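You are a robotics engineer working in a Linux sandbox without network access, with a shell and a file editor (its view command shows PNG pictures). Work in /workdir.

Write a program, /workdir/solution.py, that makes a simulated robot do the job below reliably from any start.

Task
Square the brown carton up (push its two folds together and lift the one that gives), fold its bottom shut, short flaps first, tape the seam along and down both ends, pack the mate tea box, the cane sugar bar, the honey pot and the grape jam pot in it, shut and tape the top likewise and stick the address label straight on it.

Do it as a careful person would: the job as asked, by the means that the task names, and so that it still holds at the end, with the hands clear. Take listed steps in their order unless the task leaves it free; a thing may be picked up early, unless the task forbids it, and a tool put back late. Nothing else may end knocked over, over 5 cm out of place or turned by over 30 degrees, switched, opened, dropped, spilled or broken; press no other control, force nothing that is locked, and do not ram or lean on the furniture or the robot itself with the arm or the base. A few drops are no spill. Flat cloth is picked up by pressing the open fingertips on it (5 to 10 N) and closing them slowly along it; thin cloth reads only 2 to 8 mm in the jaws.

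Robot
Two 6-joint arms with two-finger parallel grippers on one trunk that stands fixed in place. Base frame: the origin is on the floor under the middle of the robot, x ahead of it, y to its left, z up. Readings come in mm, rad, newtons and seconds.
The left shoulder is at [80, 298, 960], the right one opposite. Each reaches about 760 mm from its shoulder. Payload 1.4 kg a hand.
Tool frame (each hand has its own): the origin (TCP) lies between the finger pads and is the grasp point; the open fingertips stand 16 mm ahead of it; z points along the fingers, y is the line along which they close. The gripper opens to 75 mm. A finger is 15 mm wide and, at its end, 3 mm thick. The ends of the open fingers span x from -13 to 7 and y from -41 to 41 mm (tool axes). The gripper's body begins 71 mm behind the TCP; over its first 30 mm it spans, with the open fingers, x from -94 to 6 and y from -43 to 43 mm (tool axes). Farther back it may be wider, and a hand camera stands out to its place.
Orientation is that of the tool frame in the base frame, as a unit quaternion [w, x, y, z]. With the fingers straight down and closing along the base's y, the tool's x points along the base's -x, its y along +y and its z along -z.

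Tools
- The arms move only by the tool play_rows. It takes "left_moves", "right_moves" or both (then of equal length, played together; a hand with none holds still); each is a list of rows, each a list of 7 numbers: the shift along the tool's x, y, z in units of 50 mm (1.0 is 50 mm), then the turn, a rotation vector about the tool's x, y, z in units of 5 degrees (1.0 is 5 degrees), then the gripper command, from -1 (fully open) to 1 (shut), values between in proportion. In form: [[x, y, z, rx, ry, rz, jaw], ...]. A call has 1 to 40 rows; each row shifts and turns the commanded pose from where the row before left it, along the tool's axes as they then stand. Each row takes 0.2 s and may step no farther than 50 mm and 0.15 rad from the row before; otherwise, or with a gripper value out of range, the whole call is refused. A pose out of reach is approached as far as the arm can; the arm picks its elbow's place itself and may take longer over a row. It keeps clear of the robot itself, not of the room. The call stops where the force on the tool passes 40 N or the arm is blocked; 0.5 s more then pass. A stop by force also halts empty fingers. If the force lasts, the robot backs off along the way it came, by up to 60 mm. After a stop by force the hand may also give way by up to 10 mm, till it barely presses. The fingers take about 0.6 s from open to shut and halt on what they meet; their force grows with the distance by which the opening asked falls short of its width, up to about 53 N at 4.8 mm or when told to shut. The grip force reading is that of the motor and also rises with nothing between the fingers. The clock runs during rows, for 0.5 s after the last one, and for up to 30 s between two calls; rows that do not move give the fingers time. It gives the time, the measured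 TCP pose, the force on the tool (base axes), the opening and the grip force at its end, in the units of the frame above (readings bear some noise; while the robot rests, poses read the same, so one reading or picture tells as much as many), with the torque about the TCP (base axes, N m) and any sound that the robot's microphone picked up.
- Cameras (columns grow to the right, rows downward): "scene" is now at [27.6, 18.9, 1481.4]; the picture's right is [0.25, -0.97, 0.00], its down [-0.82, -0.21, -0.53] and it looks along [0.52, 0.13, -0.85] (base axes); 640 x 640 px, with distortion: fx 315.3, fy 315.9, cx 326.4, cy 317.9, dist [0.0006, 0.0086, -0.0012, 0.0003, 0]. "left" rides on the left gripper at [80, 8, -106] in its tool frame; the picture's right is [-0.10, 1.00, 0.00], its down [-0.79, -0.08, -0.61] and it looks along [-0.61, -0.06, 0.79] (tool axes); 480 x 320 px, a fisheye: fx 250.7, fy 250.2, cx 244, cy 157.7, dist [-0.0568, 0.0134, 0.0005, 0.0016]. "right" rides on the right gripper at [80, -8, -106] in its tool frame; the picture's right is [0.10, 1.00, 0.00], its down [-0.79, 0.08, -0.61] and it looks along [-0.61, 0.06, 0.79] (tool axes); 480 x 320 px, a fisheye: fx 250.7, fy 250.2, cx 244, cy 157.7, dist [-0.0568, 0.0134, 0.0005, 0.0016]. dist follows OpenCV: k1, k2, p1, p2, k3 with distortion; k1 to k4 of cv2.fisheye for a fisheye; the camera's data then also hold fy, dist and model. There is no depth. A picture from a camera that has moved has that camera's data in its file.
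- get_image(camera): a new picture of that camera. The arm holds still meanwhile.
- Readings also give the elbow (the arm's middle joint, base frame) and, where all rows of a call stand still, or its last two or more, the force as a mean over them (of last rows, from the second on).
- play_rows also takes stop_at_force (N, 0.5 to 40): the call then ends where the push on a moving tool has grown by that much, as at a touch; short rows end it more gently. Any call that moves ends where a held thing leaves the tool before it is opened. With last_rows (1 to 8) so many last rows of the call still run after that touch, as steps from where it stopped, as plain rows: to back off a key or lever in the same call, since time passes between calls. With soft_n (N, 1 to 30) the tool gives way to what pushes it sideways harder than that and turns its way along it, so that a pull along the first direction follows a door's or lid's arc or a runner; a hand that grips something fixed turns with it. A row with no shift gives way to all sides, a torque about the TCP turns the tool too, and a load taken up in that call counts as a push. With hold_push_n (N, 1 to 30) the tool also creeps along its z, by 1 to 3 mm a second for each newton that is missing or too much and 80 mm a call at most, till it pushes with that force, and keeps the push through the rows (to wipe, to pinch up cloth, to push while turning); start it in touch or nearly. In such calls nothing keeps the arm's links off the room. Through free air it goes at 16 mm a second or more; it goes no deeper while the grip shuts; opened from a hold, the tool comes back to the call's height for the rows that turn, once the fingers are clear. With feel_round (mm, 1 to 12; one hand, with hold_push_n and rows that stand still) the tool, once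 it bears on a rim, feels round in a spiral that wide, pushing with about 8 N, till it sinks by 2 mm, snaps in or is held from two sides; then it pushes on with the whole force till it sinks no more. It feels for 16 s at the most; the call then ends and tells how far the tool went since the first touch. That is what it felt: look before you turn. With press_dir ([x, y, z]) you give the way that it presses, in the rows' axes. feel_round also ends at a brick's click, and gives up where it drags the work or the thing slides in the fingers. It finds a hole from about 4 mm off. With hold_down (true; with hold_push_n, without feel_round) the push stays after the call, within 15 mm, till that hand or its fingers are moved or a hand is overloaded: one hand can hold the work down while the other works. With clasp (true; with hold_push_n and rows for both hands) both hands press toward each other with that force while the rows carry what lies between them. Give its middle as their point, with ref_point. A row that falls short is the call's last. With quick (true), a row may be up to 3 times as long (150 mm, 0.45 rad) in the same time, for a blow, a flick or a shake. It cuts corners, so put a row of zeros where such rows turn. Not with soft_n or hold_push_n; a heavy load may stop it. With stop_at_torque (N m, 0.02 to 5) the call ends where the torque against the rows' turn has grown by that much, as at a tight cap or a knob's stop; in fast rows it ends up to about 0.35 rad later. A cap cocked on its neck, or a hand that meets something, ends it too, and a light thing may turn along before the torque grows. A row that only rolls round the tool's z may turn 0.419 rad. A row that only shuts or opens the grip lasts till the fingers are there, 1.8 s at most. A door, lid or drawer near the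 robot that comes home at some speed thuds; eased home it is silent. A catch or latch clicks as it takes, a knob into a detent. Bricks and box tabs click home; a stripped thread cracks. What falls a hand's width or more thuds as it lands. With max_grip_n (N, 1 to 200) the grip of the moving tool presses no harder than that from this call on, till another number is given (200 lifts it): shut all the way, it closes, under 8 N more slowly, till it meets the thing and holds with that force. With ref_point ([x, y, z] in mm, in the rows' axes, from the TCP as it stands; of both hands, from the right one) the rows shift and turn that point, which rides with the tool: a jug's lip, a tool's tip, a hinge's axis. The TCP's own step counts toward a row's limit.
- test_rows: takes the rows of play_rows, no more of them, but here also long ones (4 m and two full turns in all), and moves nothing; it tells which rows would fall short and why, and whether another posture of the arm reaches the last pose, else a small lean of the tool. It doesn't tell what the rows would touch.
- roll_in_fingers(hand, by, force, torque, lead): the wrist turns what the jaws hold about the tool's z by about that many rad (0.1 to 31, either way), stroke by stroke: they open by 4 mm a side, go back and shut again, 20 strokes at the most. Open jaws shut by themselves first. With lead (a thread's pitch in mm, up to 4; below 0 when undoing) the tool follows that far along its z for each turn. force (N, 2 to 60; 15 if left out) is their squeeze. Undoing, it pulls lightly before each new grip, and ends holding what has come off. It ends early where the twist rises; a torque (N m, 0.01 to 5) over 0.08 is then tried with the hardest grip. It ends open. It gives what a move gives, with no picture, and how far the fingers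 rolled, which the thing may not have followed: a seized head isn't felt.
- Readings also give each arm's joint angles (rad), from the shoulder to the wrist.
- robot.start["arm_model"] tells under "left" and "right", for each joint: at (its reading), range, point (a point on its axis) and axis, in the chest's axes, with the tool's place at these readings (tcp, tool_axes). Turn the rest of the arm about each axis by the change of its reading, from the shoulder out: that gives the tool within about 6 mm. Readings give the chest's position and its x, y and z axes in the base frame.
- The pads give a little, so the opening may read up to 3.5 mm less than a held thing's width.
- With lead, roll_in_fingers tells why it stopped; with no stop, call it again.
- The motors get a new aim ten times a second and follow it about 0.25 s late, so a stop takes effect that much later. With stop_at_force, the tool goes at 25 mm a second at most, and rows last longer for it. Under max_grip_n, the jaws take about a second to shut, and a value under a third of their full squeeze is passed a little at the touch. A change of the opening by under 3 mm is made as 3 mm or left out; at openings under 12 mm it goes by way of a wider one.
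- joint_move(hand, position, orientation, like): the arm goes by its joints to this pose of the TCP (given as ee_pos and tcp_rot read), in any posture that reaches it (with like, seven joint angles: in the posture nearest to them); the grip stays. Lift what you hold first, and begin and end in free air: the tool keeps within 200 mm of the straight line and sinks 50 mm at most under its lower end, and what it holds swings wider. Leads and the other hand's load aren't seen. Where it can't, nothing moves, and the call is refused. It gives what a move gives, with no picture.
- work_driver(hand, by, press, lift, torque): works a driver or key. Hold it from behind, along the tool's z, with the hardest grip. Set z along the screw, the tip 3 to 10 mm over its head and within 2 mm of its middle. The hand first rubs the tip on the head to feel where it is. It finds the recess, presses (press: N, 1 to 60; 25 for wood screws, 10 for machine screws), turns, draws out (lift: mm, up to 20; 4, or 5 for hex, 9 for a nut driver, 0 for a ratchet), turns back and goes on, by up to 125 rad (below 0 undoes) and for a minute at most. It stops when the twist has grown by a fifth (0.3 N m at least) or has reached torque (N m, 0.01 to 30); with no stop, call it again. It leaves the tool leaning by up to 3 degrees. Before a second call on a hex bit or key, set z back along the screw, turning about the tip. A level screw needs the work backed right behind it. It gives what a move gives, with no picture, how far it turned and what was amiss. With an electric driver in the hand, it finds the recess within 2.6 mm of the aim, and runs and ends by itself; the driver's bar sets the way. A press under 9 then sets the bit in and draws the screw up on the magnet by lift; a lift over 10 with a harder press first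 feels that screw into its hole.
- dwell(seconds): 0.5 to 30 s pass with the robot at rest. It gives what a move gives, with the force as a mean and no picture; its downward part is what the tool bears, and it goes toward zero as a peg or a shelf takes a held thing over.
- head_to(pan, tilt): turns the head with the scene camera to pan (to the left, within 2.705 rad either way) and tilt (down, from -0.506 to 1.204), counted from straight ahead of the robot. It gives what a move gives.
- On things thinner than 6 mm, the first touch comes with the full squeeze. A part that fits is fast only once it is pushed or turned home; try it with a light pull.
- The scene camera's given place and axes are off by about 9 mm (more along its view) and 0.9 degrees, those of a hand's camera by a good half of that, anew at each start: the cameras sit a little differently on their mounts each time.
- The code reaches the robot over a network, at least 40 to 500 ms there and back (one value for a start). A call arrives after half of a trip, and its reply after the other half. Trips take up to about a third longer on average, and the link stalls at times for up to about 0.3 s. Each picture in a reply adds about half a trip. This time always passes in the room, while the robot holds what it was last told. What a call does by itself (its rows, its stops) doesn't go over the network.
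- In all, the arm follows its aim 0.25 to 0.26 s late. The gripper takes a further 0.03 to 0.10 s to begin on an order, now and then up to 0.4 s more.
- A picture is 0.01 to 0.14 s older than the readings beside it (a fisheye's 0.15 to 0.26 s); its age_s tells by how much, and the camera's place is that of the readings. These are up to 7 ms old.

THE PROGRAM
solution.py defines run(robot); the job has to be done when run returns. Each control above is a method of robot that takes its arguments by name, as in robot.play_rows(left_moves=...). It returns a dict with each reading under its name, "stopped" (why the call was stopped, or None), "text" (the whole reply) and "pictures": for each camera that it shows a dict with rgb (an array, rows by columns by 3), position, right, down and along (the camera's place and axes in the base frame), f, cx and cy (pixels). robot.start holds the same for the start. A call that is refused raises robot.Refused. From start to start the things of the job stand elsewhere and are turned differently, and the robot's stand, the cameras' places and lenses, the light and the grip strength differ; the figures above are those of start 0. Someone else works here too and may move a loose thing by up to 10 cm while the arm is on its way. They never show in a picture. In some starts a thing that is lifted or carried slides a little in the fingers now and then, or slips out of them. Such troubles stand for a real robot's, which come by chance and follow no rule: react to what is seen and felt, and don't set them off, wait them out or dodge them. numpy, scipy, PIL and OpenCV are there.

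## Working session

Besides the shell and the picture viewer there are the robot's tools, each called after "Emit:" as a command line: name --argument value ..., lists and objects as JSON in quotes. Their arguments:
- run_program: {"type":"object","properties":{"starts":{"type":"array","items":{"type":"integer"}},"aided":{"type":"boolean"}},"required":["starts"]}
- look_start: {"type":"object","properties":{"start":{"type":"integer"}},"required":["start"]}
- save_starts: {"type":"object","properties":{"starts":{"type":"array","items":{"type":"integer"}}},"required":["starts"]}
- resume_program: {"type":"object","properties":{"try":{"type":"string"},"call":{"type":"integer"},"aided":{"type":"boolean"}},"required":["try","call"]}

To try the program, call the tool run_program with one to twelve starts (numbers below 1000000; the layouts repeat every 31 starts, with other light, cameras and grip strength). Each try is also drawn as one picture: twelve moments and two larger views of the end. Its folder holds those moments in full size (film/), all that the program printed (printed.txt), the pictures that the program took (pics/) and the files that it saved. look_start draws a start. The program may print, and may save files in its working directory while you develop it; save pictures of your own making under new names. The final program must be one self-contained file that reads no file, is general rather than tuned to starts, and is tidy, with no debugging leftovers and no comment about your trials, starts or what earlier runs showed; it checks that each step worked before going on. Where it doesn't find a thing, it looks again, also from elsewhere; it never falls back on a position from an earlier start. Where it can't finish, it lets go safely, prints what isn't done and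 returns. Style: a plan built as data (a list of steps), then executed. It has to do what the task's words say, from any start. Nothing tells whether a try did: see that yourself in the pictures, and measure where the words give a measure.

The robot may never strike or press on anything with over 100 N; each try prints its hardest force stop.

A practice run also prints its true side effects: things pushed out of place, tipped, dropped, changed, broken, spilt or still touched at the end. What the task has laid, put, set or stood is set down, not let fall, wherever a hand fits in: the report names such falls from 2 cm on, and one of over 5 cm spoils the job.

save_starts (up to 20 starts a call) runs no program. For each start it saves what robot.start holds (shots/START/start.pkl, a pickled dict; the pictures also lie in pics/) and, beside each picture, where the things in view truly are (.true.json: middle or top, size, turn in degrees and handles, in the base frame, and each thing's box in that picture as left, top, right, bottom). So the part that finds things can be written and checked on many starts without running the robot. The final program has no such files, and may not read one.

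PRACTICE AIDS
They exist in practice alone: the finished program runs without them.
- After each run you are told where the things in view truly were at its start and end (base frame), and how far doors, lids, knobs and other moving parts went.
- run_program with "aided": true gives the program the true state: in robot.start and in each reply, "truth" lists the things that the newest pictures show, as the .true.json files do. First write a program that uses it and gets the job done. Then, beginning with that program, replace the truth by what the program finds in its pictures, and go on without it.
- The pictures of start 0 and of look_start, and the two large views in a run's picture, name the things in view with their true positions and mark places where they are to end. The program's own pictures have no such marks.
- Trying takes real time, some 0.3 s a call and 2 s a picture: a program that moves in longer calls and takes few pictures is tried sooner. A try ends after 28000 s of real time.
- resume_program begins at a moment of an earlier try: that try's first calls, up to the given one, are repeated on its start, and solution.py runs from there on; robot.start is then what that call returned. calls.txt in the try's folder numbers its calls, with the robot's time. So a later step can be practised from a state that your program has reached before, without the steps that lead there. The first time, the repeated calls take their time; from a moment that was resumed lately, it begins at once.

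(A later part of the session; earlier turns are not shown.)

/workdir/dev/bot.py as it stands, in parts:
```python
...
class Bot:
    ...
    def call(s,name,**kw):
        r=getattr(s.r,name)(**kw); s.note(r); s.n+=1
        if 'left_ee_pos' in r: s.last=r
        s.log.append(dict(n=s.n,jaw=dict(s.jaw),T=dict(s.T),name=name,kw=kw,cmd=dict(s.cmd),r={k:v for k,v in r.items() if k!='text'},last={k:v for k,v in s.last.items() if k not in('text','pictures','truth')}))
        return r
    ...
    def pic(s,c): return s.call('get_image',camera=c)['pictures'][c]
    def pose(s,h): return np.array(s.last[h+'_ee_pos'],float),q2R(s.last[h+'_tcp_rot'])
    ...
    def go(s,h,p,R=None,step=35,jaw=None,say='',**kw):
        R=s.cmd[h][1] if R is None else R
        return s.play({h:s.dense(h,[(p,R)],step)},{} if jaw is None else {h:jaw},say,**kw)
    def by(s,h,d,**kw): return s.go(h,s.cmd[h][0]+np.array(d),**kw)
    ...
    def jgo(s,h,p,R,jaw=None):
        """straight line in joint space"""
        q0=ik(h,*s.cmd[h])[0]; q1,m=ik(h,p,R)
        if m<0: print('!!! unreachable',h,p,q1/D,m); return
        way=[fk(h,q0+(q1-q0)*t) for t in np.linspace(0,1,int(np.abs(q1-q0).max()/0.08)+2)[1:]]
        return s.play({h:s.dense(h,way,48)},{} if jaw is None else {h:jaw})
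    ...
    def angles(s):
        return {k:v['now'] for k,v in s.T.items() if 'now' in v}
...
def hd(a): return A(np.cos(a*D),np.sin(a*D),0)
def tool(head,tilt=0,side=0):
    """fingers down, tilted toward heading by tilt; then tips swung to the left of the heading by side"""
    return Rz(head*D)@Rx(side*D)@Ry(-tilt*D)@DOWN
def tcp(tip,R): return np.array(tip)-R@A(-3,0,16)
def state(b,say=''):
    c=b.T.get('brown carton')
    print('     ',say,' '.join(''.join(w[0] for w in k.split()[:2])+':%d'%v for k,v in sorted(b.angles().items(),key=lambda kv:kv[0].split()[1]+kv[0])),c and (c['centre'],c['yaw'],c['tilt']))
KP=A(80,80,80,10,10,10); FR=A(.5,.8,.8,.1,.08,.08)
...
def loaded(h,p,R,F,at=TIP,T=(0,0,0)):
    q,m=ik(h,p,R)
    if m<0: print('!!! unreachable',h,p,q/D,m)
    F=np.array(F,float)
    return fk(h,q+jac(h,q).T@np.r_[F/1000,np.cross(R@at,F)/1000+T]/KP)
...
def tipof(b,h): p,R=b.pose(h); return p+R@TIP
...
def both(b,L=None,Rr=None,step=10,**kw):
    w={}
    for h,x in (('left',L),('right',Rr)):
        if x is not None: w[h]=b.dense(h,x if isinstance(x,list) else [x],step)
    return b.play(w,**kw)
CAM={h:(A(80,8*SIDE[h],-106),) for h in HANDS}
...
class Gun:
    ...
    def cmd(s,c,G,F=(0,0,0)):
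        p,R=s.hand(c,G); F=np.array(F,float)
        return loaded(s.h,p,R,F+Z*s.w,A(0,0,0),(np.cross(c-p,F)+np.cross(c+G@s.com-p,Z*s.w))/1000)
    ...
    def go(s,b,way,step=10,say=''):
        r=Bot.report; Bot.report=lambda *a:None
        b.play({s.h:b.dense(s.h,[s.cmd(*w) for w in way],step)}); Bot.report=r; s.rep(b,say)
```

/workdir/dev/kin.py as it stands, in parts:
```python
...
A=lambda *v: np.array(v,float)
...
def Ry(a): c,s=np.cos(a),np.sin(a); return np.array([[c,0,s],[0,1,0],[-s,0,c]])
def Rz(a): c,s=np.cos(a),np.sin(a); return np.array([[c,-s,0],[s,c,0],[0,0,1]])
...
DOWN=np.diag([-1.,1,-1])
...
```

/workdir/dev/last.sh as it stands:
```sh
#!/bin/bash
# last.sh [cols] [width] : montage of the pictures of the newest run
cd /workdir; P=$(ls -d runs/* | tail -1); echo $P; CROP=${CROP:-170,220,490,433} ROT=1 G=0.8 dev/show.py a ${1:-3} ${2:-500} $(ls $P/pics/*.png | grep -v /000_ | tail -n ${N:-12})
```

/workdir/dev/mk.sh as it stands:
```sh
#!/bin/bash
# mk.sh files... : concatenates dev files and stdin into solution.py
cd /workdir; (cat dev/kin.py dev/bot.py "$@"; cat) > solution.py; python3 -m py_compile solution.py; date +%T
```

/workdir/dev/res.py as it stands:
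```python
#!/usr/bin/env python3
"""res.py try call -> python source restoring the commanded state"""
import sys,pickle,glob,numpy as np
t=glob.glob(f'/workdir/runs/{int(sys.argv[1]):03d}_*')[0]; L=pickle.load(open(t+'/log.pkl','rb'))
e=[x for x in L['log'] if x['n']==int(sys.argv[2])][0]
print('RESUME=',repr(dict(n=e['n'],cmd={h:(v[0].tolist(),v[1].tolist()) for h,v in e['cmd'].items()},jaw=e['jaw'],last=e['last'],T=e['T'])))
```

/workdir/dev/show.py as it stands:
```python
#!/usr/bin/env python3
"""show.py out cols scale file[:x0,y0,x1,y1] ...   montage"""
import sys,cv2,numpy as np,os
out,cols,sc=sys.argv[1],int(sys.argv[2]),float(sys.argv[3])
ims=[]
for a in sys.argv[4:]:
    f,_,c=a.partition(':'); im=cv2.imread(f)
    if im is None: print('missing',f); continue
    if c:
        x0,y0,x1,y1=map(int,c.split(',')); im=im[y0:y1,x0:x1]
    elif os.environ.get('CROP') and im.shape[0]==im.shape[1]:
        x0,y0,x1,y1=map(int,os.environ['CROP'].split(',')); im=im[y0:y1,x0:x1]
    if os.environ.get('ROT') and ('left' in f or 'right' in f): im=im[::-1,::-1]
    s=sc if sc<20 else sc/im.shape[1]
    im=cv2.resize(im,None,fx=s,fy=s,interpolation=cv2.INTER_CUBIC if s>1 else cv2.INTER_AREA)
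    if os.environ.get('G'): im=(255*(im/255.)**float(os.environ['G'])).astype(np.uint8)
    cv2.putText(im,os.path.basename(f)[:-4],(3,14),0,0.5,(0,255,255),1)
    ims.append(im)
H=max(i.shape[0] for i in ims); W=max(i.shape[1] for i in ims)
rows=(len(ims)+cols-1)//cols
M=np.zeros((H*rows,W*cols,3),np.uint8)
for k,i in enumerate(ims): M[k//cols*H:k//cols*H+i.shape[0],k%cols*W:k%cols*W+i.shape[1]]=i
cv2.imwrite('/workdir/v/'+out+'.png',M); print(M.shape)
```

```bash
cd /workdir; dev/mk.sh <<'EOF'
def main(b):
    yaw=-76; u=hd(yaw); c=A(423,-1,740); Ap=c-110*u; B=c+110*u; C=B+150*u
    RL=tool(yaw+90,10,-20); RR=tool(yaw+90,10,20)
    b.jgo('left',tcp(Ap-15*u+Z*40,RL),RL,jaw=1)
    b.jgo('right',tcp(C+15*u+Z*40,RR),RR,jaw=1)
    b.pic('scene')
    both(b,(tcp(Ap-15*u-Z*3,RL),RL),(tcp(C+15*u-Z*1,RR),RR))
    both(b,(tcp(Ap+2*u-Z*3,RL),RL),(tcp(C-2*u-Z*1,RR),RR),step=5)
    pl=tcp(Ap-3*u-Z*1,RL)
    def at(th,f):
        d=u*np.cos(th*D)+Z*np.sin(th*D); e=Ap+372*d
        R=tool(yaw+90,10+th,20-th)
        both(b,loaded('left',pl,RL,u*f-Z*2),loaded('right',tcp(e,R),R,-d*f+Z*1),step=6); state(b,(th,f))
    for th,f in ((0,7),(3,7),(10,7),(21,7),(21,10),(21,13),(21,16),(21,19)):
        at(th,f)
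        if np.linalg.norm(tipof(b,'left')-tipof(b,'right'))<340: break
    b.pic('scene')
    both(b,(tcp(Ap-15*u+Z*10,RL),RL),(b.pose('right')[0]+u*50+Z*40,b.cmd['right'][1])); state(b)
    b.by('left',Z*200-u*60)
    b.pic('scene'); state(b)
    for k in range(2):
        c=A(*b.T['brown carton']['centre']); u=hd(b.T['brown carton']['yaw']); th=b.T['right wall']['now']
        P=lambda t:c+u*60+150*(u*np.cos(t*D)+Z*np.sin(t*D))+Z*2
        R=tool(yaw+90+15,25,0)
        b.by('right',Z*50)
        b.go('right',tcp(P(th)+Z*25,R),R); b.go('right',tcp(P(th)-Z*2,R),R,step=8)
        b.go('right',*loaded('right',tcp(P(th),R),R,-Z*7),step=6); state(b)
        for t in np.linspace(th,108+4*k,5)[1:]:
            b.go('right',*loaded('right',tcp(P(t),R),R,-Z*7-u*(1.5 if t<100 else 0)),step=8); state(b,round(t))
        b.go('right',tcp(P(92)+Z*0,R),R,step=8); b.by('right',Z*40); state(b)
    b.pic('scene')
EOF
```

```text
04:58:23
```

Emit:
run_program --starts '[5]' --aided true

```text
start 5: the program ran to its end; ended at 76 s after 38 calls; force stops 0; side effects: none; picture: runs/016_start5/film.png
truly, at the start (base frame, mm): brown carton middle [423.0, -1.0, 742.0], turned -76.0 degrees; mate tea box middle [645.0, 262.0, 761.0], turned -159.0 degrees; brown carton inside top [380.0, -11.0, 818.0], turned -76.0 degrees; cane sugar bar middle [397.0, 318.0, 758.0], turned 39.0 degrees; honey pot middle [362.0, -393.0, 763.0], turned 47.0 degrees; grape jam pot middle [581.0, -316.0, 763.0], turned 133.0 degrees; address label middle [689.0, 104.0, 815.0], turned -81.0 degrees; red tape gun middle [504.0, -516.0, 769.0], turned 2.0 degrees; brown carton right bottom flap middle [385.0, -201.0, 744.0], turned to -0.0 degrees (shut 90.0, open 0.0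); brown carton back bottom flap middle [373.0, -167.0, 751.0], turned to 0.0 degrees (shut 90.0, open 0.0); brown carton right wall middle [468.0, -180.0, 744.0], turned to 2.0 degrees (shut 90.0, open 0.0)
truly, at the end (base frame, mm): brown carton middle [442.0, -3.0, 742.0], turned -102.0 degrees; mate tea box middle [645.0, 262.0, 761.0], turned -159.0 degrees; brown carton inside top [399.0, 6.0, 818.0], turned -102.0 degrees; cane sugar bar middle [397.0, 318.0, 758.0], turned 39.0 degrees; honey pot middle [362.0, -393.0, 763.0], turned 47.0 degrees; grape jam pot middle [581.0, -316.0, 763.0], turned 133.0 degrees; address label middle [689.0, 104.0, 815.0], turned -81.0 degrees; brown carton left wall middle [449.0, 32.0, 748.0], turned to 2.0 degrees (shut 90.0, open 0.0); brown carton back wall middle [412.0, -149.0, 751.0], turned to 178.0 degrees (shut 90.0, open 0.0); brown carton front bottom flap middle [355.0, 15.0, 742.0], turned to 0.0 degrees (shut 90.0, open 0.0); brown carton left bottom flap middle [366.0, 49.0, 748.0], turned to 0.1 degrees (shut 90.0, open 0.0); brown carton back bottom flap middle [325.0, -132.0, 751.0], turned to 0.4 degrees (shut 90.0, open 0.0); brown carton front top flap middle [529.0, -20.0, 742.0], turned to -0.0 degrees (shut 90.0, open 0.0); brown carton left top flap middle [533.0, 15.0, 748.0], turned to 0.2 degrees (shut 90.0, open 0.0); brown carton back top flap middle [499.0, -167.0, 751.0], turned to 0.4 degrees (shut 90.0, open 0.0); label feeder middle [715.0, 108.0, 777.0], turned -81.0 degrees
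truly, parts that move: brown carton right bottom flap turns from 90 (shut) to 0 (open) degrees: -0 at the start, -0 to -0 on the way, 0 at the end; brown carton back bottom flap turns from 90 (shut) to 0 (open) degrees: 0 at the start, 0 to 0.4 on the way, 0.4 at the end; brown carton right wall turns from 90 (shut) to 0 (open) degrees: 2 at the start, 2 to 2 on the way, 2 at the end; brown carton left wall turns from 90 (shut) to 0 (open) degrees: 2 at the start, 2 to 2 on the way, 2 at the end; brown carton left bottom flap turns from 90 (shut) to 0 (open) degrees: 0 at the start, 0 to 0.1 on the way, 0.1 at the end; brown carton left top flap turns from 90 (shut) to 0 (open) degrees: 0 at the start, 0 to 0.2 on the way, 0.2 at the end; brown carton front bottom flap turns from 90 (shut) to 0 (open) degrees: 0 at the start, 0 to 0 on the way, 0 at the end; brown carton front top flap turns from 90 (shut) to 0 (open) degrees: 0 at the start, 0 to 0 on the way, -0 at the end
:0 lb:0 rb:0 bt:0 ft:0 lt:0 bw:178 lw:2 rw:2 ([410.0, -1.0, 742.0], -78.0, 0)
#16  l tip [376. 178. 947.] push [-0.3  0.6  2. ] w 0.0
       bb:0 fb:0 lb:0 rb:0 bt:0 ft:0 lt:0 bw:178 lw:2 rw:2 ([410.0, -1.0, 742.0], -78.0, 0)
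#18  r tip [ 485. -268.  958.] push [-0.4 -0.4  1.3] w 0.0
#19  r tip [ 456. -207.  777.] push [ 0.7  0.1 -1.5] w 0.0
#20  r tip [ 455. -206.  750.] push [ 0.8  0.1 -2. ] w 0.0
#21  r tip [ 454. -208.  748.] push [-0.5  0.1 -6.1] w 0.0
       bb:0 fb:0 lb:0 rb:0 bt:0 ft:0 lt:0 bw:178 lw:2 rw:2 ([410.0, -1.0, 746.0], -78.0, 2)
#22  r tip [ 421. -189.  791.] push [-0.8 -0.3  2.5] w 0.0
      28 bb:0 fb:0 lb:0 rb:0 bt:0 ft:0 lt:0 bw:178 lw:2 rw:2 ([425.0, 4.0, 742.0], -90.0, 0)
#23  r tip [ 414. -147.  841.] push [-0.4 -0.2  1.3] w 0.0
      55 bb:0 fb:0 lb:0 rb:0 bt:0 ft:0 lt:0 bw:178 lw:2 rw:2 ([425.0, 4.0, 742.0], -90.0, 0)
#24  r tip [405. -85. 869.] push [-0.  -0.2 -0.4] w 0.0
      82 bb:0 fb:0 lb:0 rb:0 bt:0 ft:0 lt:0 bw:178 lw:2 rw:2 ([425.0, 4.0, 742.0], -90.0, 0)
#25  r tip [393. -30. 860.] push [-0.  -0.  -0.2] w 0.0
      108 bb:0 fb:0 lb:0 rb:0 bt:0 ft:0 lt:0 bw:178 lw:2 rw:2 ([425.0, 4.0, 742.0], -90.0, 0)
#26  r tip [420. -55. 891.] push [-0.2  0.1  0.8] w 0.0
#27  r tip [421. -55. 930.] push [-0.7 -0.1  1.6] w 0.0
       bb:0 fb:0 lb:0 rb:0 bt:0 ft:0 lt:0 bw:178 lw:2 rw:2 ([425.0, 4.0, 742.0], -90.0, 0)
#28  r tip [421. -56. 980.] push [-0.5  0.   1.3] w 0.0
#29  r tip [ 426. -206.  779.] push [ 1.3  0.6 -3.2] w 0.0
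#30  r tip [ 427. -206.  751.] push [ 1.4  0.8 -3.7] w 0.0
#31  r tip [ 423. -207.  748.] push [-0.2  0.3 -6.6] w 0.0
       bb:0 fb:0 lb:0 rb:0 bt:0 ft:0 lt:0 bw:178 lw:2 rw:2 ([426.0, 3.0, 746.0], -91.0, 2)
#32  r tip [ 400. -188.  797.] push [-0.6 -0.2  1.7] w 0.0
      30 bb:0 fb:0 lb:0 rb:0 bt:0 ft:0 lt:0 bw:178 lw:2 rw:2 ([442.0, -3.0, 742.0], -102.0, 0)
#33  r tip [ 402. -140.  846.] push [-0.4 -0.1  1.3] w 0.0
      57 bb:0 fb:0 lb:0 rb:0 bt:0 ft:0 lt:0 bw:178 lw:2 rw:2 ([442.0, -3.0, 742.0], -102.0, 0)
#34  r tip [406. -74. 871.] push [ 0.  -0.1 -0.5] w 0.0
      84 bb:0 fb:0 lb:0 rb:0 bt:0 ft:0 lt:0 bw:178 lw:2 rw:2 ([442.0, -3.0, 742.0], -102.0, 0)
#35  r tip [405. -16. 857.] push [-0.1 -0.1 -0.4] w 0.0
      112 bb:0 fb:0 lb:0 rb:0 bt:0 ft:0 lt:0 bw:178 lw:2 rw:2 ([442.0, -3.0, 742.0], -102.0, 0)
#36  r tip [425. -52. 892.] push [-0.3  0.4  0.6] w 0.0
#37  r tip [425. -52. 930.] push [-0.6  0.1  1.2] w 0.0
       bb:0 fb:0 lb:0 rb:0 bt:0 ft:0 lt:0 bw:178 lw:2 rw:2 ([442.0, -3.0, 742.0], -102.0, 0)
```

```bash
cd /workdir; head -36 runs/016_start5/printed.txt | sed 's/bb:0 fb:0 lb:0 rb:0 bt:0 ft:0 lt:0//'
```

```text
#1  l tip [393. 121. 782.] push [ 0.1 -0.7 -1.3] w 0.0
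#2  r tip [ 488. -268.  782.] push [ 0.1  0.3 -0.5] w 0.0
#4  l tip [394. 120. 741.] push [ 0.6 -1.2 -2.6] w 0.0
#4  r tip [ 491. -268.  743.] push [ 0.1  0.5 -1.2] w 0.0
#5  l tip [394. 119. 741.] push [ 1.9 -5.3 -8.1] w 0.0
#5  r tip [ 491. -264.  743.] push [ 0.1  2.5 -2.6] w 0.0
#6  l tip [399. 102. 744.] push [ 1.7 -6.6 -2.5] w 0.0
#6  r tip [ 486. -251.  743.] push [-1.6  6.5  0.2] w 0.0
      (0, 7)  bw:178 lw:2 rw:2 ([422.0, -3.0, 742.0], -76.0, 0)
#7  l tip [399. 102. 744.] push [ 1.8 -6.5 -2.6] w 0.0
#7  r tip [ 484. -252.  758.] push [-1.2  6.   0.4] w 0.0
      (3, 7)  bw:178 lw:2 rw:2 ([421.0, -3.0, 746.0], -76.0, 2)
#8  l tip [399. 103. 744.] push [ 1.9 -6.7 -2.8] w 0.0
#8  r tip [ 484. -247.  803.] push [-1.2  6.  -0.1] w 0.0
      (10, 7)  bw:178 lw:2 rw:2 ([421.0, -2.0, 760.0], -76.0, 10)
#9  l tip [398. 103. 744.] push [ 1.8 -6.6 -2.4] w 0.0
#9  r tip [ 480. -229.  872.] push [-1.4  5.7 -0.9] w 0.0
      (21, 7)  bw:178 lw:2 rw:2 ([419.0, 4.0, 781.0], -76.0, 21)
#10  l tip [399. 102. 744.] push [ 2.5 -9.1 -2.9] w 0.0
#10  r tip [ 479. -228.  872.] push [-2.3  8.3 -2. ] w 0.0
      (21, 10)  bw:178 lw:2 rw:2 ([419.0, 4.0, 781.0], -76.0, 21)
#11  l tip [399. 101. 744.] push [  3.1 -11.9  -2.8] w 0.0
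#11  r tip [ 479. -227.  872.] push [-2.8 10.9 -3.5] w 0.0
      (21, 13)  bw:178 lw:2 rw:2 ([419.0, 4.0, 782.0], -76.0, 21)
#12  l tip [399. 101. 745.] push [  3.7 -14.6  -2.6] w 0.0
#12  r tip [ 478. -226.  872.] push [-3.4 13.5 -4.6] w 0.0
      (21, 16)  bw:178 lw:2 rw:2 ([419.0, 4.0, 782.0], -76.0, 21)
#13  l tip [400.  99. 745.] push [  4.4 -17.4  -2.3] w 0.0
#13  r tip [ 477. -225.  872.] push [-4.  16.1 -5.8] w 0.0
      (21, 19)  bw:178 lw:2 rw:2 ([419.0, 4.0, 782.0], -76.0, 21)
#15  l tip [392. 119. 748.] push [-0.4  0.9  1.8] w 0.0
#15  r tip [ 486. -268.  912.] push [-0.4 -0.1  0.4] w 0.0
        bw:178 lw:2 rw:2 ([410.0, -1.0, 742.0], -78.0, 0)
#16  l tip [376. 178. 947.] push [-0.3  0.6  2. ] w 0.0
        bw:178 lw:2 rw:2 ([410.0, -1.0, 742.0], -78.0, 0)
#18  r tip [ 485. -268.  958.] push [-0.4 -0.4  1.3] w 0.0
```

```bash
cd /workdir; dev/mk.sh <<'EOF'
def main(b):
    yaw=-76; u=hd(yaw); v=hd(yaw+90); c=A(423,-1,744); Ap=c-110*u; B=c+110*u; C=B+150*u
    def cam(h,t,dist,az,el):
        R=Rz(az*D)@Ry(el*D)@Ry(-38*D)@DOWN
        pos=t-dist*(Rz(az*D)@Ry(el*D)@A(1,0,0)); b.jgo(h,pos-R@CAM[h][0],R); b.pic(h)
    cam('left',Ap-v*50,150,yaw+90,70)
    cam('left',Ap-v*125,130,yaw+70,35)
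    cam('left',Ap-v*50,160,yaw+10,45)
    b.jgo('left',(300,300,950),tool(0,20))
    cam('right',C-v*50,150,yaw+90,70)
    cam('right',C-v*125,130,yaw+100,35)
    cam('right',C-v*50,160,yaw+170,45)
EOF
```

```text
05:02:07
```

Emit:
run_program --starts '[5]' --aided true

```text
start 5: the program ran to its end; ended at 28 s after 13 calls; force stops 0; side effects: farm carton back bottom is still touched; picture: runs/017_start5/film.png
truly, at the start (base frame, mm): brown carton middle [423.0, -1.0, 742.0], turned -76.0 degrees; mate tea box middle [645.0, 262.0, 761.0], turned -159.0 degrees; brown carton inside top [380.0, -11.0, 818.0], turned -76.0 degrees; cane sugar bar middle [397.0, 318.0, 758.0], turned 39.0 degrees; honey pot middle [362.0, -393.0, 763.0], turned 47.0 degrees; grape jam pot middle [581.0, -316.0, 763.0], turned 133.0 degrees; address label middle [689.0, 104.0, 815.0], turned -81.0 degrees; red tape gun middle [504.0, -516.0, 769.0], turned 2.0 degrees; brown carton right bottom flap middle [385.0, -201.0, 744.0], turned to -0.0 degrees (shut 90.0, open 0.0); brown carton back bottom flap middle [373.0, -167.0, 751.0], turned to 0.0 degrees (shut 90.0, open 0.0); brown carton right wall middle [468.0, -180.0, 744.0], turned to 2.0 degrees (shut 90.0, open 0.0)
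truly, at the end (base frame, mm): brown carton middle [303.0, -94.0, 746.0], turned -52.0 degrees; mate tea box middle [645.0, 262.0, 761.0], turned -159.0 degrees; brown carton inside top [269.0, -124.0, 822.0], turned -52.0 degrees; cane sugar bar middle [397.0, 318.0, 758.0], turned 39.0 degrees; honey pot middle [364.0, -400.0, 763.0], turned 45.0 degrees; grape jam pot middle [581.0, -316.0, 763.0], turned 133.0 degrees; address label middle [689.0, 104.0, 815.0], turned -81.0 degrees; brown carton right wall middle [418.0, -240.0, 742.0], turned to 2.0 degrees (shut 90.0, open 0.0); brown carton right bottom flap middle [351.0, -292.0, 742.0], turned to 0.4 degrees (shut 90.0, open 0.0); brown carton back wall middle [396.0, -212.0, 750.0], turned to 178.0 degrees (shut 90.0, open 0.0); brown carton back bottom flap middle [326.0, -267.0, 749.0], turned to -0.1 degrees (shut 90.0, open 0.0); brown carton right top flap middle [484.0, -187.0, 743.0], turned to 0.0 degrees (shut 90.0, open 0.0); brown carton back top flap middle [466.0, -157.0, 750.0], turned to 0.0 degrees (shut 90.0, open 0.0); red tape gun middle [504.0, -516.0, 769.0], turned 2.0 degrees; brown carton front bottom flap middle [233.0, -149.0, 746.0], turned to 0.3 degrees (shut 90.0, open 0.0); brown carton front top flap middle [373.0, -39.0, 747.0], turned to 0.1 degrees (shut 90.0, open 0.0)
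truly, parts that move: brown carton right bottom flap turns from 90 (shut) to 0 (open) degrees: -0 at the start, -0 to 0.4 on the way, 0.4 at the end; brown carton back bottom flap turns from 90 (shut) to 0 (open) degrees: 0 at the start, -0.1 to 0 on the way, -0.1 at the end; brown carton right wall turns from 90 (shut) to 0 (open) degrees: 2 at the start, 2 to 2 on the way, 2 at the end; brown carton left bottom flap turns from 90 (shut) to 0 (open) degrees: 0.4 at the start, 0.1 to 1.1 on the way, 0.1 at the end; brown carton left wall turns from 90 (shut) to 0 (open) degrees: 2 at the start, 2 to 2 on the way, 2 at the end; brown carton front bottom flap turns from 90 (shut) to 0 (open) degrees: 0 at the start, -0.8 to 0.4 on the way, 0.3 at the end; brown carton left top flap turns from 90 (shut) to 0 (open) degrees: 0 at the start, 0 to 0 on the way, 0 at the end; brown carton front top flap turns from 90 (shut) to 0 (open) degrees: 0 at the start, 0 to 0.1 on the way, 0.1 at the end
#1  l tip [308.  73. 751.] push [-2.1 -0.7 -4.5] w 74.8
#3  l tip [295.  57. 744.] push [  0.2  -6.4 -39.9] w 74.4
#5  l tip [297.  87. 749.] push [  7.5   8.  -19.5] w 73.6
#7  l tip [330. 300. 934.] push [ 1.3 -0.5  3.6] w 75.2
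#8  r tip [ 392. -275.  755.] push [-2.3  0.3 -4.5] w 74.8
#10  r tip [ 390. -275.  744.] push [  3.   -1.8 -32.4] w 74.8
#12  r tip [ 428. -303.  746.] push [  3.6  -4.8 -13.2] w 75.2
```

```bash
cd /workdir; dev/last.sh 2 800
```

```text
runs/017_start5
(1599, 1600, 3)
```

View /workdir/v/a.png

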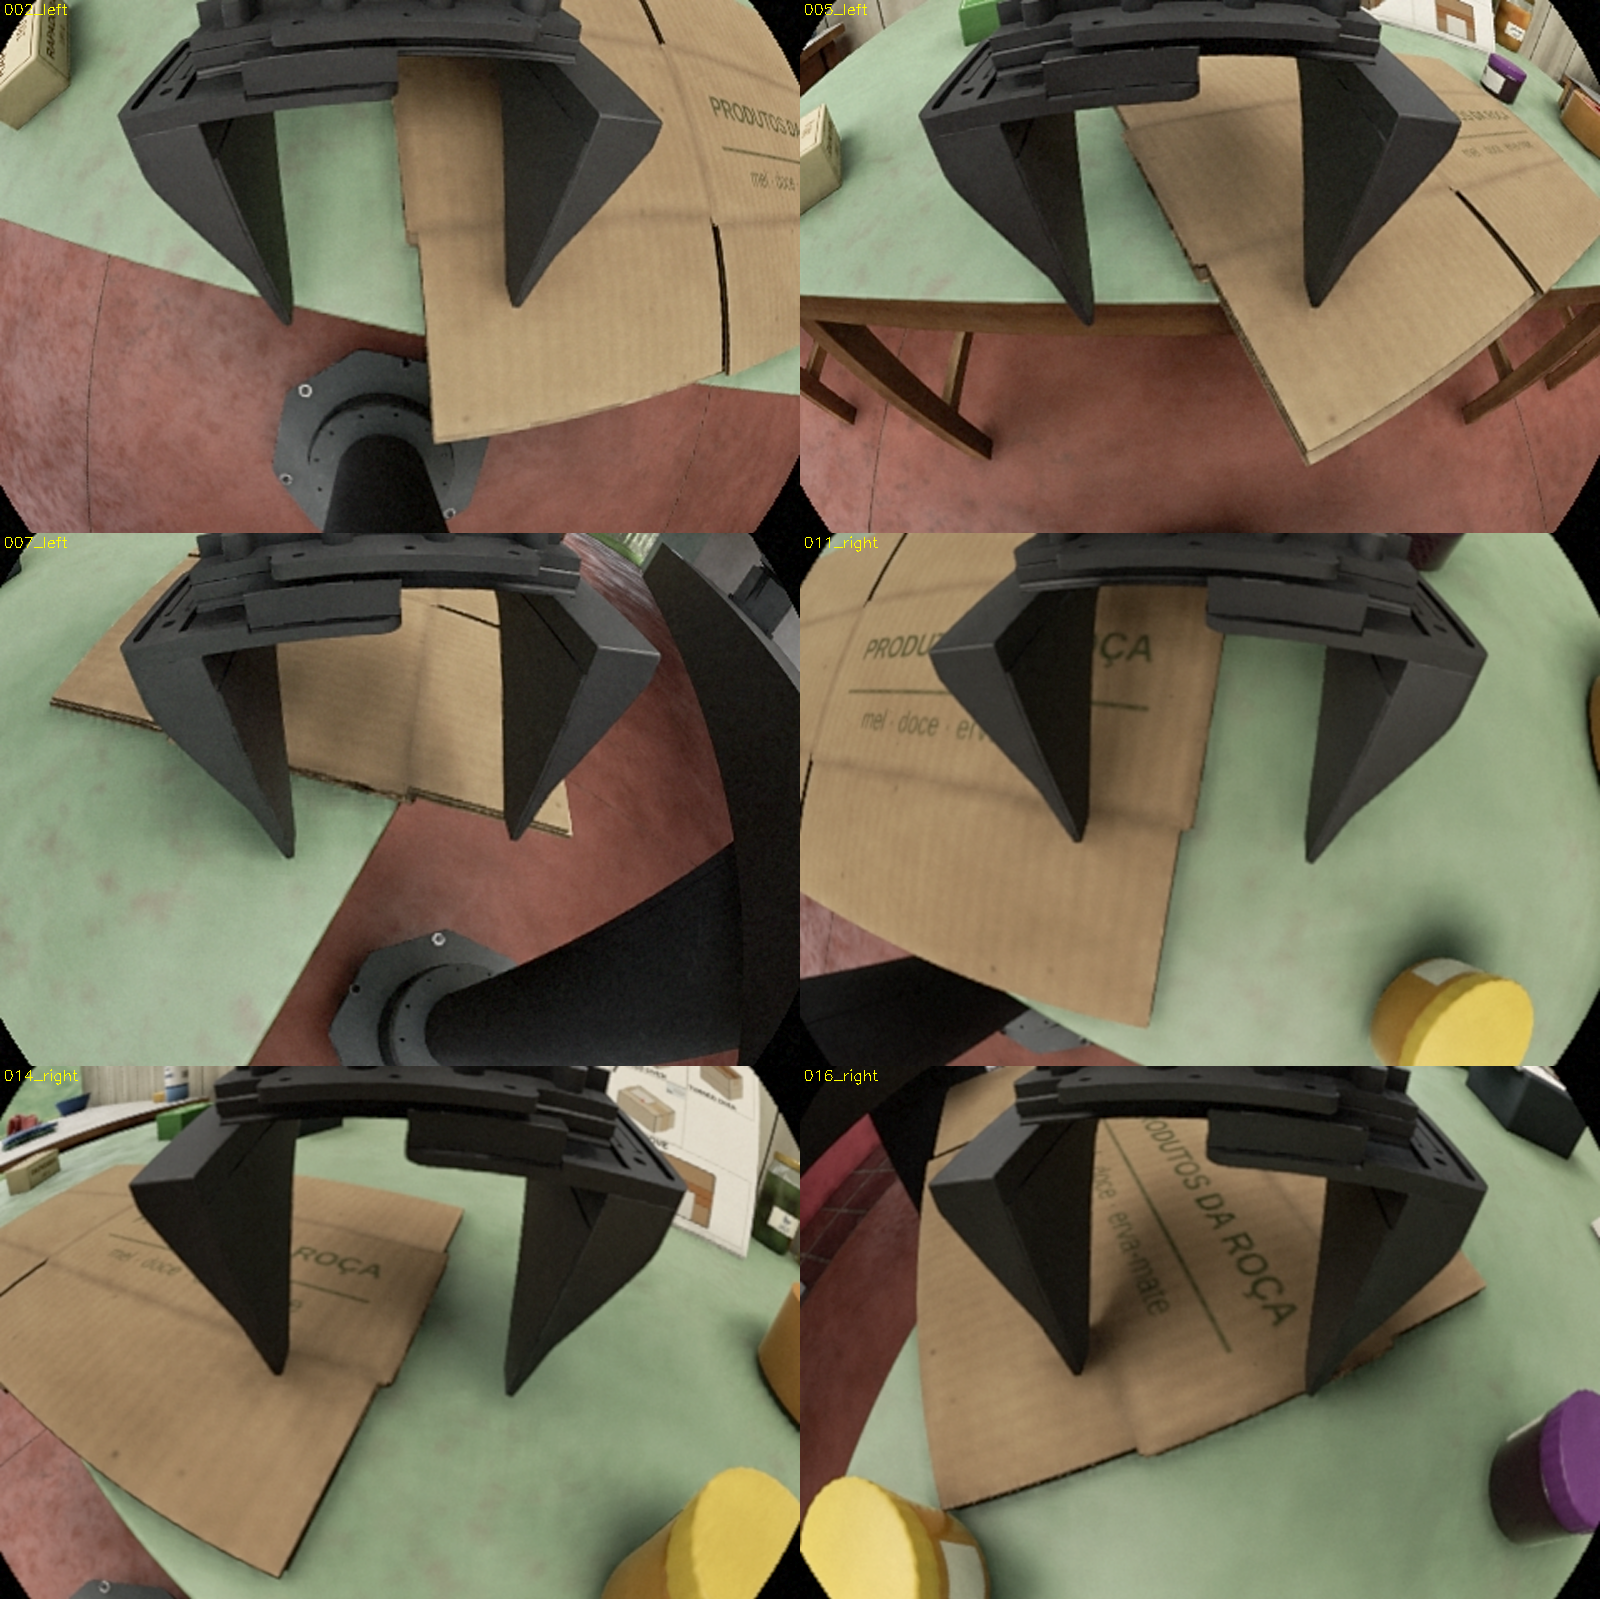

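```bash
cd /workdir; python3 - <<'EOF'
import re
s=open('dev/bot.py').read()
s=s.replace("""    print('     ',say,' '.join(''.join(w[0] for w in k.split()[:2])+':%d'%v for k,v in sorted(b.angles().items(),key=lambda kv:kv[0].split()[1]+kv[0])),c and (c['centre'],c['yaw'],c['tilt']))""",
"""    print('     ',say,' '.join(''.join(w[0] for w in k.split()[:2])+':%d'%v for k,v in sorted(b.angles().items(),key=lambda kv:kv[0].split()[1]+kv[0]) if abs(v)>=1 and k not in('back wall','left wall')),c and (*map(int,c['centre']),int(c['yaw']),c['tilt']))""")
open('dev/bot.py','w').write(s)
EOF
dev/mk.sh <<'EOF'
def main(b):
    yaw=-76; u=hd(yaw); v=hd(yaw+90); c=A(423,-1,740); Ap=c-112*u; C=c+262*u
    RL=tool(yaw+90,10,-20); RR=tool(yaw+90,10,5)
    b.jgo('left',tcp(Ap-15*u+Z*40,RL),RL,jaw=1)
    b.jgo('right',tcp(C+15*u+Z*40,RR),RR,jaw=1)
    b.pic('scene')
    both(b,(tcp(Ap-15*u+Z*0,RL),RL),(tcp(C+15*u-Z*0,RR),RR))
    def at(t,f,L=374,lean=5,shift=0):
        d=-u*np.cos(t*D)+Z*np.sin(t*D); C1=C-u*shift; e=C1+L*d
        RL=tool(yaw+90,10+t/3,-min(20+t,45)); RR=tool(yaw+90,10,lean)
        both(b,loaded('left',tcp(e,RL),RL,-d*f+Z*1),loaded('right',tcp(C1+u*3,RR),RR,-u*f*np.cos(t*D)-Z*1.5),step=6); state(b,(round(t),f))
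    for t,f in ((0,3),(0,7),(4,7),(15,7),(25,7),(25,9),(25,11),(25,13),(25,16)):
        at(t,f)
        if np.linalg.norm(tipof(b,'left')-tipof(b,'right'))<350: break
    for th,f in ((60,5),(75,4),(90,4),(100,4)):
        x,z=150+220*np.cos(th*D),220*np.sin(th*D)
        at(np.arctan2(z,x)/D,f,np.hypot(x,z)+4,th-55,th-50)
    b.pic('scene')
    b.by('left',Z*30-u*110,step=10); state(b)
    b.by('right',u*20+Z*10); b.by('right',Z*200+u*60)
    b.pic('scene'); state(b)
EOF
```

```text
05:06:04
```

Emit:
run_program --starts '[5]' --aided true

```text
start 5: the program ran to its end; ended at 34 s after 15 calls; force stops 0; side effects: none; picture: runs/018_start5/film.png
truly, at the start (base frame, mm): brown carton middle [423.0, -1.0, 742.0], turned -76.0 degrees; mate tea box middle [645.0, 262.0, 761.0], turned -159.0 degrees; brown carton inside top [380.0, -11.0, 818.0], turned -76.0 degrees; cane sugar bar middle [397.0, 318.0, 758.0], turned 39.0 degrees; honey pot middle [362.0, -393.0, 763.0], turned 47.0 degrees; grape jam pot middle [581.0, -316.0, 763.0], turned 133.0 degrees; address label middle [689.0, 104.0, 815.0], turned -81.0 degrees; red tape gun middle [504.0, -516.0, 769.0], turned 2.0 degrees; brown carton right bottom flap middle [385.0, -201.0, 744.0], turned to -0.0 degrees (shut 90.0, open 0.0); brown carton back bottom flap middle [373.0, -167.0, 751.0], turned to 0.0 degrees (shut 90.0, open 0.0); brown carton right wall middle [468.0, -180.0, 744.0], turned to 2.0 degrees (shut 90.0, open 0.0)
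truly, at the end (base frame, mm): brown carton middle [413.0, 36.0, 742.0], turned -76.0 degrees; mate tea box middle [645.0, 262.0, 761.0], turned -159.0 degrees; brown carton inside top [370.0, 25.0, 818.0], turned -76.0 degrees; cane sugar bar middle [397.0, 318.0, 758.0], turned 39.0 degrees; honey pot middle [362.0, -393.0, 763.0], turned 47.0 degrees; grape jam pot middle [581.0, -316.0, 763.0], turned 133.0 degrees; address label middle [689.0, 104.0, 815.0], turned -81.0 degrees; brown carton right wall middle [457.0, -144.0, 744.0], turned to 2.0 degrees (shut 90.0, open 0.0); brown carton right bottom flap middle [375.0, -164.0, 744.0], turned to -0.0 degrees (shut 90.0, open 0.0); brown carton back wall middle [449.0, -110.0, 751.0], turned to 178.0 degrees (shut 90.0, open 0.0); brown carton right top flap middle [540.0, -124.0, 744.0], turned to -0.0 degrees (shut 90.0, open 0.0); brown carton back bottom flap middle [363.0, -131.0, 751.0], turned to 0.0 degrees (shut 90.0, open 0.0); brown carton left wall middle [405.0, 70.0, 748.0], turned to 2.0 degrees (shut 90.0, open 0.0); brown carton back top flap middle [535.0, -89.0, 751.0], turned to 0.0 degrees (shut 90.0, open 0.0); brown carton left bottom flap middle [322.0, 50.0, 748.0], turned to 0.0 degrees (shut 90.0, open 0.0); brown carton front bottom flap middle [327.0, 15.0, 742.0], turned to 0.0 degrees (shut 90.0, open 0.0)
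truly, parts that move: brown carton right bottom flap turns from 90 (shut) to 0 (open) degrees: -0 at the start, -0 to -0 on the way, -0 at the end; brown carton back bottom flap turns from 90 (shut) to 0 (open) degrees: 0 at the start, 0 to 0 on the way, 0 at the end; brown carton right wall turns from 90 (shut) to 0 (open) degrees: 2 at the start, 2 to 2 on the way, 2 at the end; brown carton left wall turns from 90 (shut) to 0 (open) degrees: 2 at the start, 2 to 2 on the way, 2 at the end; brown carton left bottom flap turns from 90 (shut) to 0 (open) degrees: 0 at the start, 0 to 0 on the way, 0 at the end; brown carton left top flap turns from 90 (shut) to 0 (open) degrees: 0 at the start, 0 to 0 on the way, 0 at the end; brown carton front bottom flap turns from 90 (shut) to 0 (open) degrees: 0 at the start, 0 to 0 on the way, 0 at the end; brown carton front top flap turns from 90 (shut) to 0 (open) degrees: 0 at the start, 0 to 0 on the way, 0 at the end
#1  l tip [393. 123. 782.] push [ 0.5 -0.8 -1.7] w 0.0
#2  r tip [ 490. -271.  783.] push [ 0.2  0.1 -1.2] w 0.0
#4  l tip [393. 122. 742.] push [ 0.6 -0.9 -1.9] w 0.0
#4  r tip [ 491. -271.  744.] push [ 0.2  0.2 -1.5] w 0.0
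#5  l tip [408.  91. 753.] push [-0.  -0.5 -0.4] w 0.0
#5  r tip [ 485. -254.  741.] push [-0.4  2.  -2.1] w 0.0
      (0, 3) rw:2 (423, -1, 742, -76, 0)
#6  l tip [417.  71. 765.] push [ 0.3 -0.7 -0.4] w 0.0
#6  r tip [ 476. -225.  742.] push [-0.7  1.2 -1.4] w 0.0
      (0, 7) rw:2 (416, 28, 742, -76, 0)
#7  l tip [413.   1. 929.] push [-0.1  0.2  0.3] w 0.0
#7  r tip [ 476. -226.  741.] push [ 0.2 -0.1 -1.9] w 0.0
      (36, 5) rw:2 (416, 28, 742, -76, 0)
#8  l tip [423. -32. 951.] push [ 0.6 -0.6 -1. ] w 0.0
#8  r tip [ 475. -223.  743.] push [-0.4  1.  -1.2] w 0.0
      (46, 4) rw:2 (415, 30, 742, -77, 0)
#9  l tip [432. -70. 952.] push [ 0.4 -0.3 -0.6] w 0.0
#9  r tip [ 476. -218.  745.] push [-0.4  2.4 -2.3] w 0.0
      (56, 4) rw:2 (414, 34, 742, -76, 0)
#10  l tip [437. -94. 943.] push [ 0.3 -0.6 -0.6] w 0.0
#10  r tip [ 477. -216.  746.] push [-0.5  4.5 -3.9] w 0.0
      (63, 4) rw:2 (413, 35, 742, -76, 0)
#12  l tip [413.   8. 972.] push [-2.2  1.8  2.1] w 0.0
       rw:2 (413, 36, 742, -76, 0)
#13  r tip [ 474. -222.  748.] push [-0.4 -0.7  0.9] w 0.0
!!! unreachable right 5 6 [ 486.4 -294.2  957.3] [-12.9  68.7  13.8 112.1  44.4 -28.8] -0.42178037486260855
#14  r tip [ 483. -266.  892.] push [-11.8 -12.1  19.3] w 0.0
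       rw:2 (413, 36, 742, -76, 0)
```

```bash
cd /workdir; dev/mk.sh <<'EOF'
def main(b):
    yaw=-76; u=hd(yaw); v=hd(yaw+90); c=A(423,-1,740); Ap=c-112*u; C=c+262*u
    RL=tool(yaw+90,10,-20); RR=tool(yaw+90,10,5)
    b.jgo('left',tcp(Ap-15*u+Z*40,RL),RL,jaw=1)
    b.jgo('right',tcp(C+15*u+Z*40,RR),RR,jaw=1)
    b.pic('scene')
    both(b,(tcp(Ap-15*u-Z*3,RL),RL),(tcp(C+15*u-Z*1,RR),RR))
    b.by('right',-u*55,step=6); state(b)
    a,C=tipof(b,'left'),tipof(b,'right'); L0=np.linalg.norm(a-C); print(L0)
    def at(t,f,L=L0,lean=5,shift=0):
        d=-u*np.cos(t*D)+Z*np.sin(t*D); C1=C-u*shift; e=C1+L*d
        RL=tool(yaw+90,10+t/3,-min(20+t,45)); RR=tool(yaw+90,10,lean)
        both(b,loaded('left',tcp(e,RL),RL,-d*f+Z*1),loaded('right',tcp(C1,RR),RR,-u*f*np.cos(t*D)-Z*1.5),step=6); state(b,(round(t),f))
    for t,f in ((0,7),(4,7),(15,7),(25,7),(25,9),(25,11),(25,13),(25,16)):
        at(t,f)
        if np.linalg.norm(tipof(b,'left')-tipof(b,'right'))<L0-25: break
    for th,f in ((60,5),(75,4),(90,4),(100,4)):
        x,z=150+220*np.cos(th*D),220*np.sin(th*D)
        at(np.arctan2(z,x)/D,f,np.hypot(x,z)+L0-372,th-55,th-50)
    b.pic('scene')
    b.by('left',Z*30-u*110,step=10); state(b)
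    R=tool(yaw+90,30,20); b.go('right',b.pose('right')[0]+u*70+Z*80,R); b.by('right',Z*100)
    b.pic('scene'); state(b)
EOF
```

```text
05:08:22
```

Emit:
run_program --starts '[5]' --aided true

```text
start 5: the program ran to its end; ended at 43 s after 21 calls; force stops 0; side effects: none; picture: runs/019_start5/film.png
truly, at the start (base frame, mm): brown carton middle [423.0, -1.0, 742.0], turned -76.0 degrees; mate tea box middle [645.0, 262.0, 761.0], turned -159.0 degrees; brown carton inside top [380.0, -11.0, 818.0], turned -76.0 degrees; cane sugar bar middle [397.0, 318.0, 758.0], turned 39.0 degrees; honey pot middle [362.0, -393.0, 763.0], turned 47.0 degrees; grape jam pot middle [581.0, -316.0, 763.0], turned 133.0 degrees; address label middle [689.0, 104.0, 815.0], turned -81.0 degrees; red tape gun middle [504.0, -516.0, 769.0], turned 2.0 degrees; brown carton right bottom flap middle [385.0, -201.0, 744.0], turned to -0.0 degrees (shut 90.0, open 0.0); brown carton back bottom flap middle [373.0, -167.0, 751.0], turned to 0.0 degrees (shut 90.0, open 0.0); brown carton right wall middle [468.0, -180.0, 744.0], turned to 2.0 degrees (shut 90.0, open 0.0)
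truly, at the end (base frame, mm): brown carton middle [392.0, 63.0, 742.0], turned -72.0 degrees; mate tea box middle [645.0, 262.0, 761.0], turned -159.0 degrees; brown carton inside top [350.0, 49.0, 819.0], turned -72.0 degrees; cane sugar bar middle [397.0, 318.0, 758.0], turned 39.0 degrees; honey pot middle [362.0, -393.0, 763.0], turned 47.0 degrees; grape jam pot middle [581.0, -316.0, 763.0], turned 133.0 degrees; address label middle [689.0, 104.0, 815.0], turned -81.0 degrees; brown carton back wall middle [429.0, -53.0, 834.0], turned to 144.1 degrees (shut 90.0, open 0.0); brown carton back bottom flap middle [345.0, -80.0, 834.0], turned to 0.0 degrees (shut 90.0, open 0.0); brown carton back top flap middle [514.0, -25.0, 834.0], turned to 0.0 degrees (shut 90.0, open 0.0); brown carton left wall middle [377.0, 111.0, 789.0], turned to 35.9 degrees (shut 90.0, open 0.0); brown carton left bottom flap middle [296.0, 85.0, 789.0], turned to 0.1 degrees (shut 90.0, open 0.0); brown carton left top flap middle [458.0, 137.0, 789.0], turned to 0.1 degrees (shut 90.0, open 0.0); brown carton right wall middle [445.0, -101.0, 786.0], turned to 35.9 degrees (shut 90.0, open 0.0); brown carton right bottom flap middle [364.0, -126.0, 786.0], turned to 0.1 degrees (shut 90.0, open 0.0); brown carton right top flap middle [525.0, -75.0, 786.0], turned to 0.2 degrees (shut 90.0, open 0.0)
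truly, parts that move: brown carton right bottom flap turns from 90 (shut) to 0 (open) degrees: -0 at the start, -0 to 0.1 on the way, 0.1 at the end; brown carton back bottom flap turns from 90 (shut) to 0 (open) degrees: 0 at the start, 0 to 0 on the way, 0 at the end; brown carton right wall turns from 90 (shut) to 0 (open) degrees: 2 at the start, 2 to 98.1 on the way, 35.9 at the end; brown carton left wall turns from 90 (shut) to 0 (open) degrees: 2 at the start, 2 to 98.1 on the way, 35.9 at the end; brown carton left bottom flap turns from 90 (shut) to 0 (open) degrees: 0 at the start, 0 to 0.1 on the way, 0.1 at the end; brown carton left top flap turns from 90 (shut) to 0 (open) degrees: 0 at the start, 0 to 0.1 on the way, 0.1 at the end; brown carton front bottom flap turns from 90 (shut) to 0 (open) degrees: 0 at the start, 0 to 0 on the way, -0 at the end; brown carton front top flap turns from 90 (shut) to 0 (open) degrees: 0 at the start, 0 to 0 on the way, 0 at the end
#1  l tip [394. 123. 783.] push [ 0.5 -0.9 -1.8] w 0.0
#2  r tip [ 490. -270.  783.] push [ 0.2  0.1 -1.2] w 0.0
#4  l tip [393. 122. 741.] push [ 0.7 -1.2 -2.5] w 0.0
#4  r tip [ 492. -271.  743.] push [ 0.3  0.2 -1.7] w 0.0
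#5  r tip [ 483. -237.  740.] push [-0.4  3.2 -0.5] w 0.0
       rw:2 (418, 15, 742, -76, 0)
370.10245298243353
#6  l tip [394. 121. 742.] push [ 2.1 -7.1 -0.4] w 0.0
#6  r tip [ 482. -234.  740.] push [-2.   6.5 -1.3] w 0.0
      (0, 7) rw:2 (417, 16, 742, -75, 0)
#7  l tip [390. 120. 763.] push [ 2.  -6.2  2. ] w 0.0
#7  r tip [ 482. -234.  740.] push [-2.   6.5 -1.3] w 0.0
      (4, 7) rw:2 (414, 16, 757, -75, 3)
#8  l tip [392. 113. 830.] push [ 2.2 -7.   0.2] w 0.0
#8  r tip [ 482. -235.  740.] push [-1.9  6.2 -1.3] w 0.0
      (15, 7) rw:2 (415, 11, 804, -75, 14)
#9  l tip [400.  97. 888.] push [ 3.  -9.2 -2.8] w 0.0
#9  r tip [ 482. -235.  740.] push [-1.7  5.8 -1.3] w 0.0
      (25, 7) rw:2 (420, 0, 843, -75, 23)
#10  l tip [399.  96. 889.] push [  3.4 -10.7  -3.6] w 0.0
#10  r tip [ 482. -234.  740.] push [-1.8  7.6 -1.7] w 0.0
      (25, 9) rw:2 (420, 0, 844, -75, 23)
#11  l tip [398.  94. 888.] push [  3.3 -11.1  -3.3] w 0.0
#11  r tip [ 481. -233.  740.] push [-2.2  9.2 -1.5] w 0.0
      (25, 11) rw:10 (418, 1, 837, -75, 26)
#12  l tip [392.  78. 896.] push [ 2.9 -7.6 -2.9] w 0.0
#12  r tip [ 478. -218.  742.] push [-2.4  8.  -1.8] w 0.0
      (25, 13) rw:45 (409, 3, 819, -73, 43)
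#13  l tip [417.  11. 948.] push [ 3.4 -4.3 -5.6] w 0.0
#13  r tip [ 478. -219.  740.] push [-0.6  2.4 -1.6] w 0.0
      (36, 5) rw:69 (423, -29, 844, -74, 67)
#14  l tip [427. -19. 961.] push [ 1.4 -2.5 -3.3] w 0.0
#14  r tip [ 479. -219.  743.] push [-0.6  4.5 -2.6] w 0.0
      (46, 4) rw:75 (430, -45, 850, -75, 76)
#15  l tip [438. -60. 969.] push [ 1.6 -2.3 -3.8] w 0.0
#15  r tip [ 480. -212.  745.] push [-0.6  6.2 -4.5] w 0.0
      (56, 4) rw:88 (434, -62, 853, -74, 88)
#16  l tip [445. -87. 968.] push [ 1.4 -1.8 -4.4] w 0.0
#16  r tip [ 480. -206.  746.] push [-0.5  7.8 -5.3] w 0.0
      (63, 4) rw:97 (437, -73, 853, 107, 98)
#18  l tip [410.  25. 968.] push [-0.9  0.9  0.8] w 0.0
       rw:35 (392, 63, 742, -72, 0)
#19  r tip [ 498. -260.  824.] push [ 0.2 -0.2  0.1] w 0.0
#20  r tip [ 497. -259.  923.] push [-0.5 -0.6  0.7] w 0.0
       rw:35 (392, 63, 742, -72, 0)
```

```bash
cd /workdir; dev/res.py 19 16 > dev/_r.py; dev/mk.sh dev/_r.py <<'EOF'
def main(b):
    u=hd(-74); b.pic('scene'); state(b)
    b.go('right',*b.pose('right')); state(b)
    p,R=b.pose('left')
    b.go('left',p,R,step=5); state(b)
    b.go('left',p+Z*15,R,step=5); state(b)
    b.go('left',p+Z*50,R,step=5); state(b)
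    b.call('dwell',seconds=3); state(b)
    R=tool(16,30,20); b.go('right',b.pose('right')[0]+u*40+Z*20); b.go('right',b.pose('right')[0]+u*50+Z*80,R)
    b.pic('scene'); state(b)
    for k in range(3):
        th=b.T['right wall']['now']; c=A(*b.T['right wall']['centre']); u=hd(b.T['left bottom flap']['axis'][0]*0-74)
        P=lambda t:c+220*(-u*np.cos(t*D)+Z*np.sin(t*D))+Z*6
        R=tool(-25,40,0)
        b.go('left',tcp(P(th)+Z*25,R),R); b.go('left',tcp(P(th)-Z*6,R),R,step=8)
        p0=tipof(b,'left')-P(th)
        b.go('left',*loaded('left',tcp(P(th)+p0,R),R,-Z*5),step=6); state(b)
        for t in np.linspace(th,106+5*k,4)[1:]:
            b.go('left',*loaded('left',tcp(P(t)+p0,R),R,-Z*5+u*(1. if t<100 else 0)),step=8); state(b,round(t))
        b.go('left',*loaded('left',tcp(P(92)+p0,R),R,-Z*2),step=8); state(b); b.go('left',b.pose('left')[0]+Z*40,R,step=8); state(b)
    b.pic('scene')
EOF
```

```text
05:10:27
```

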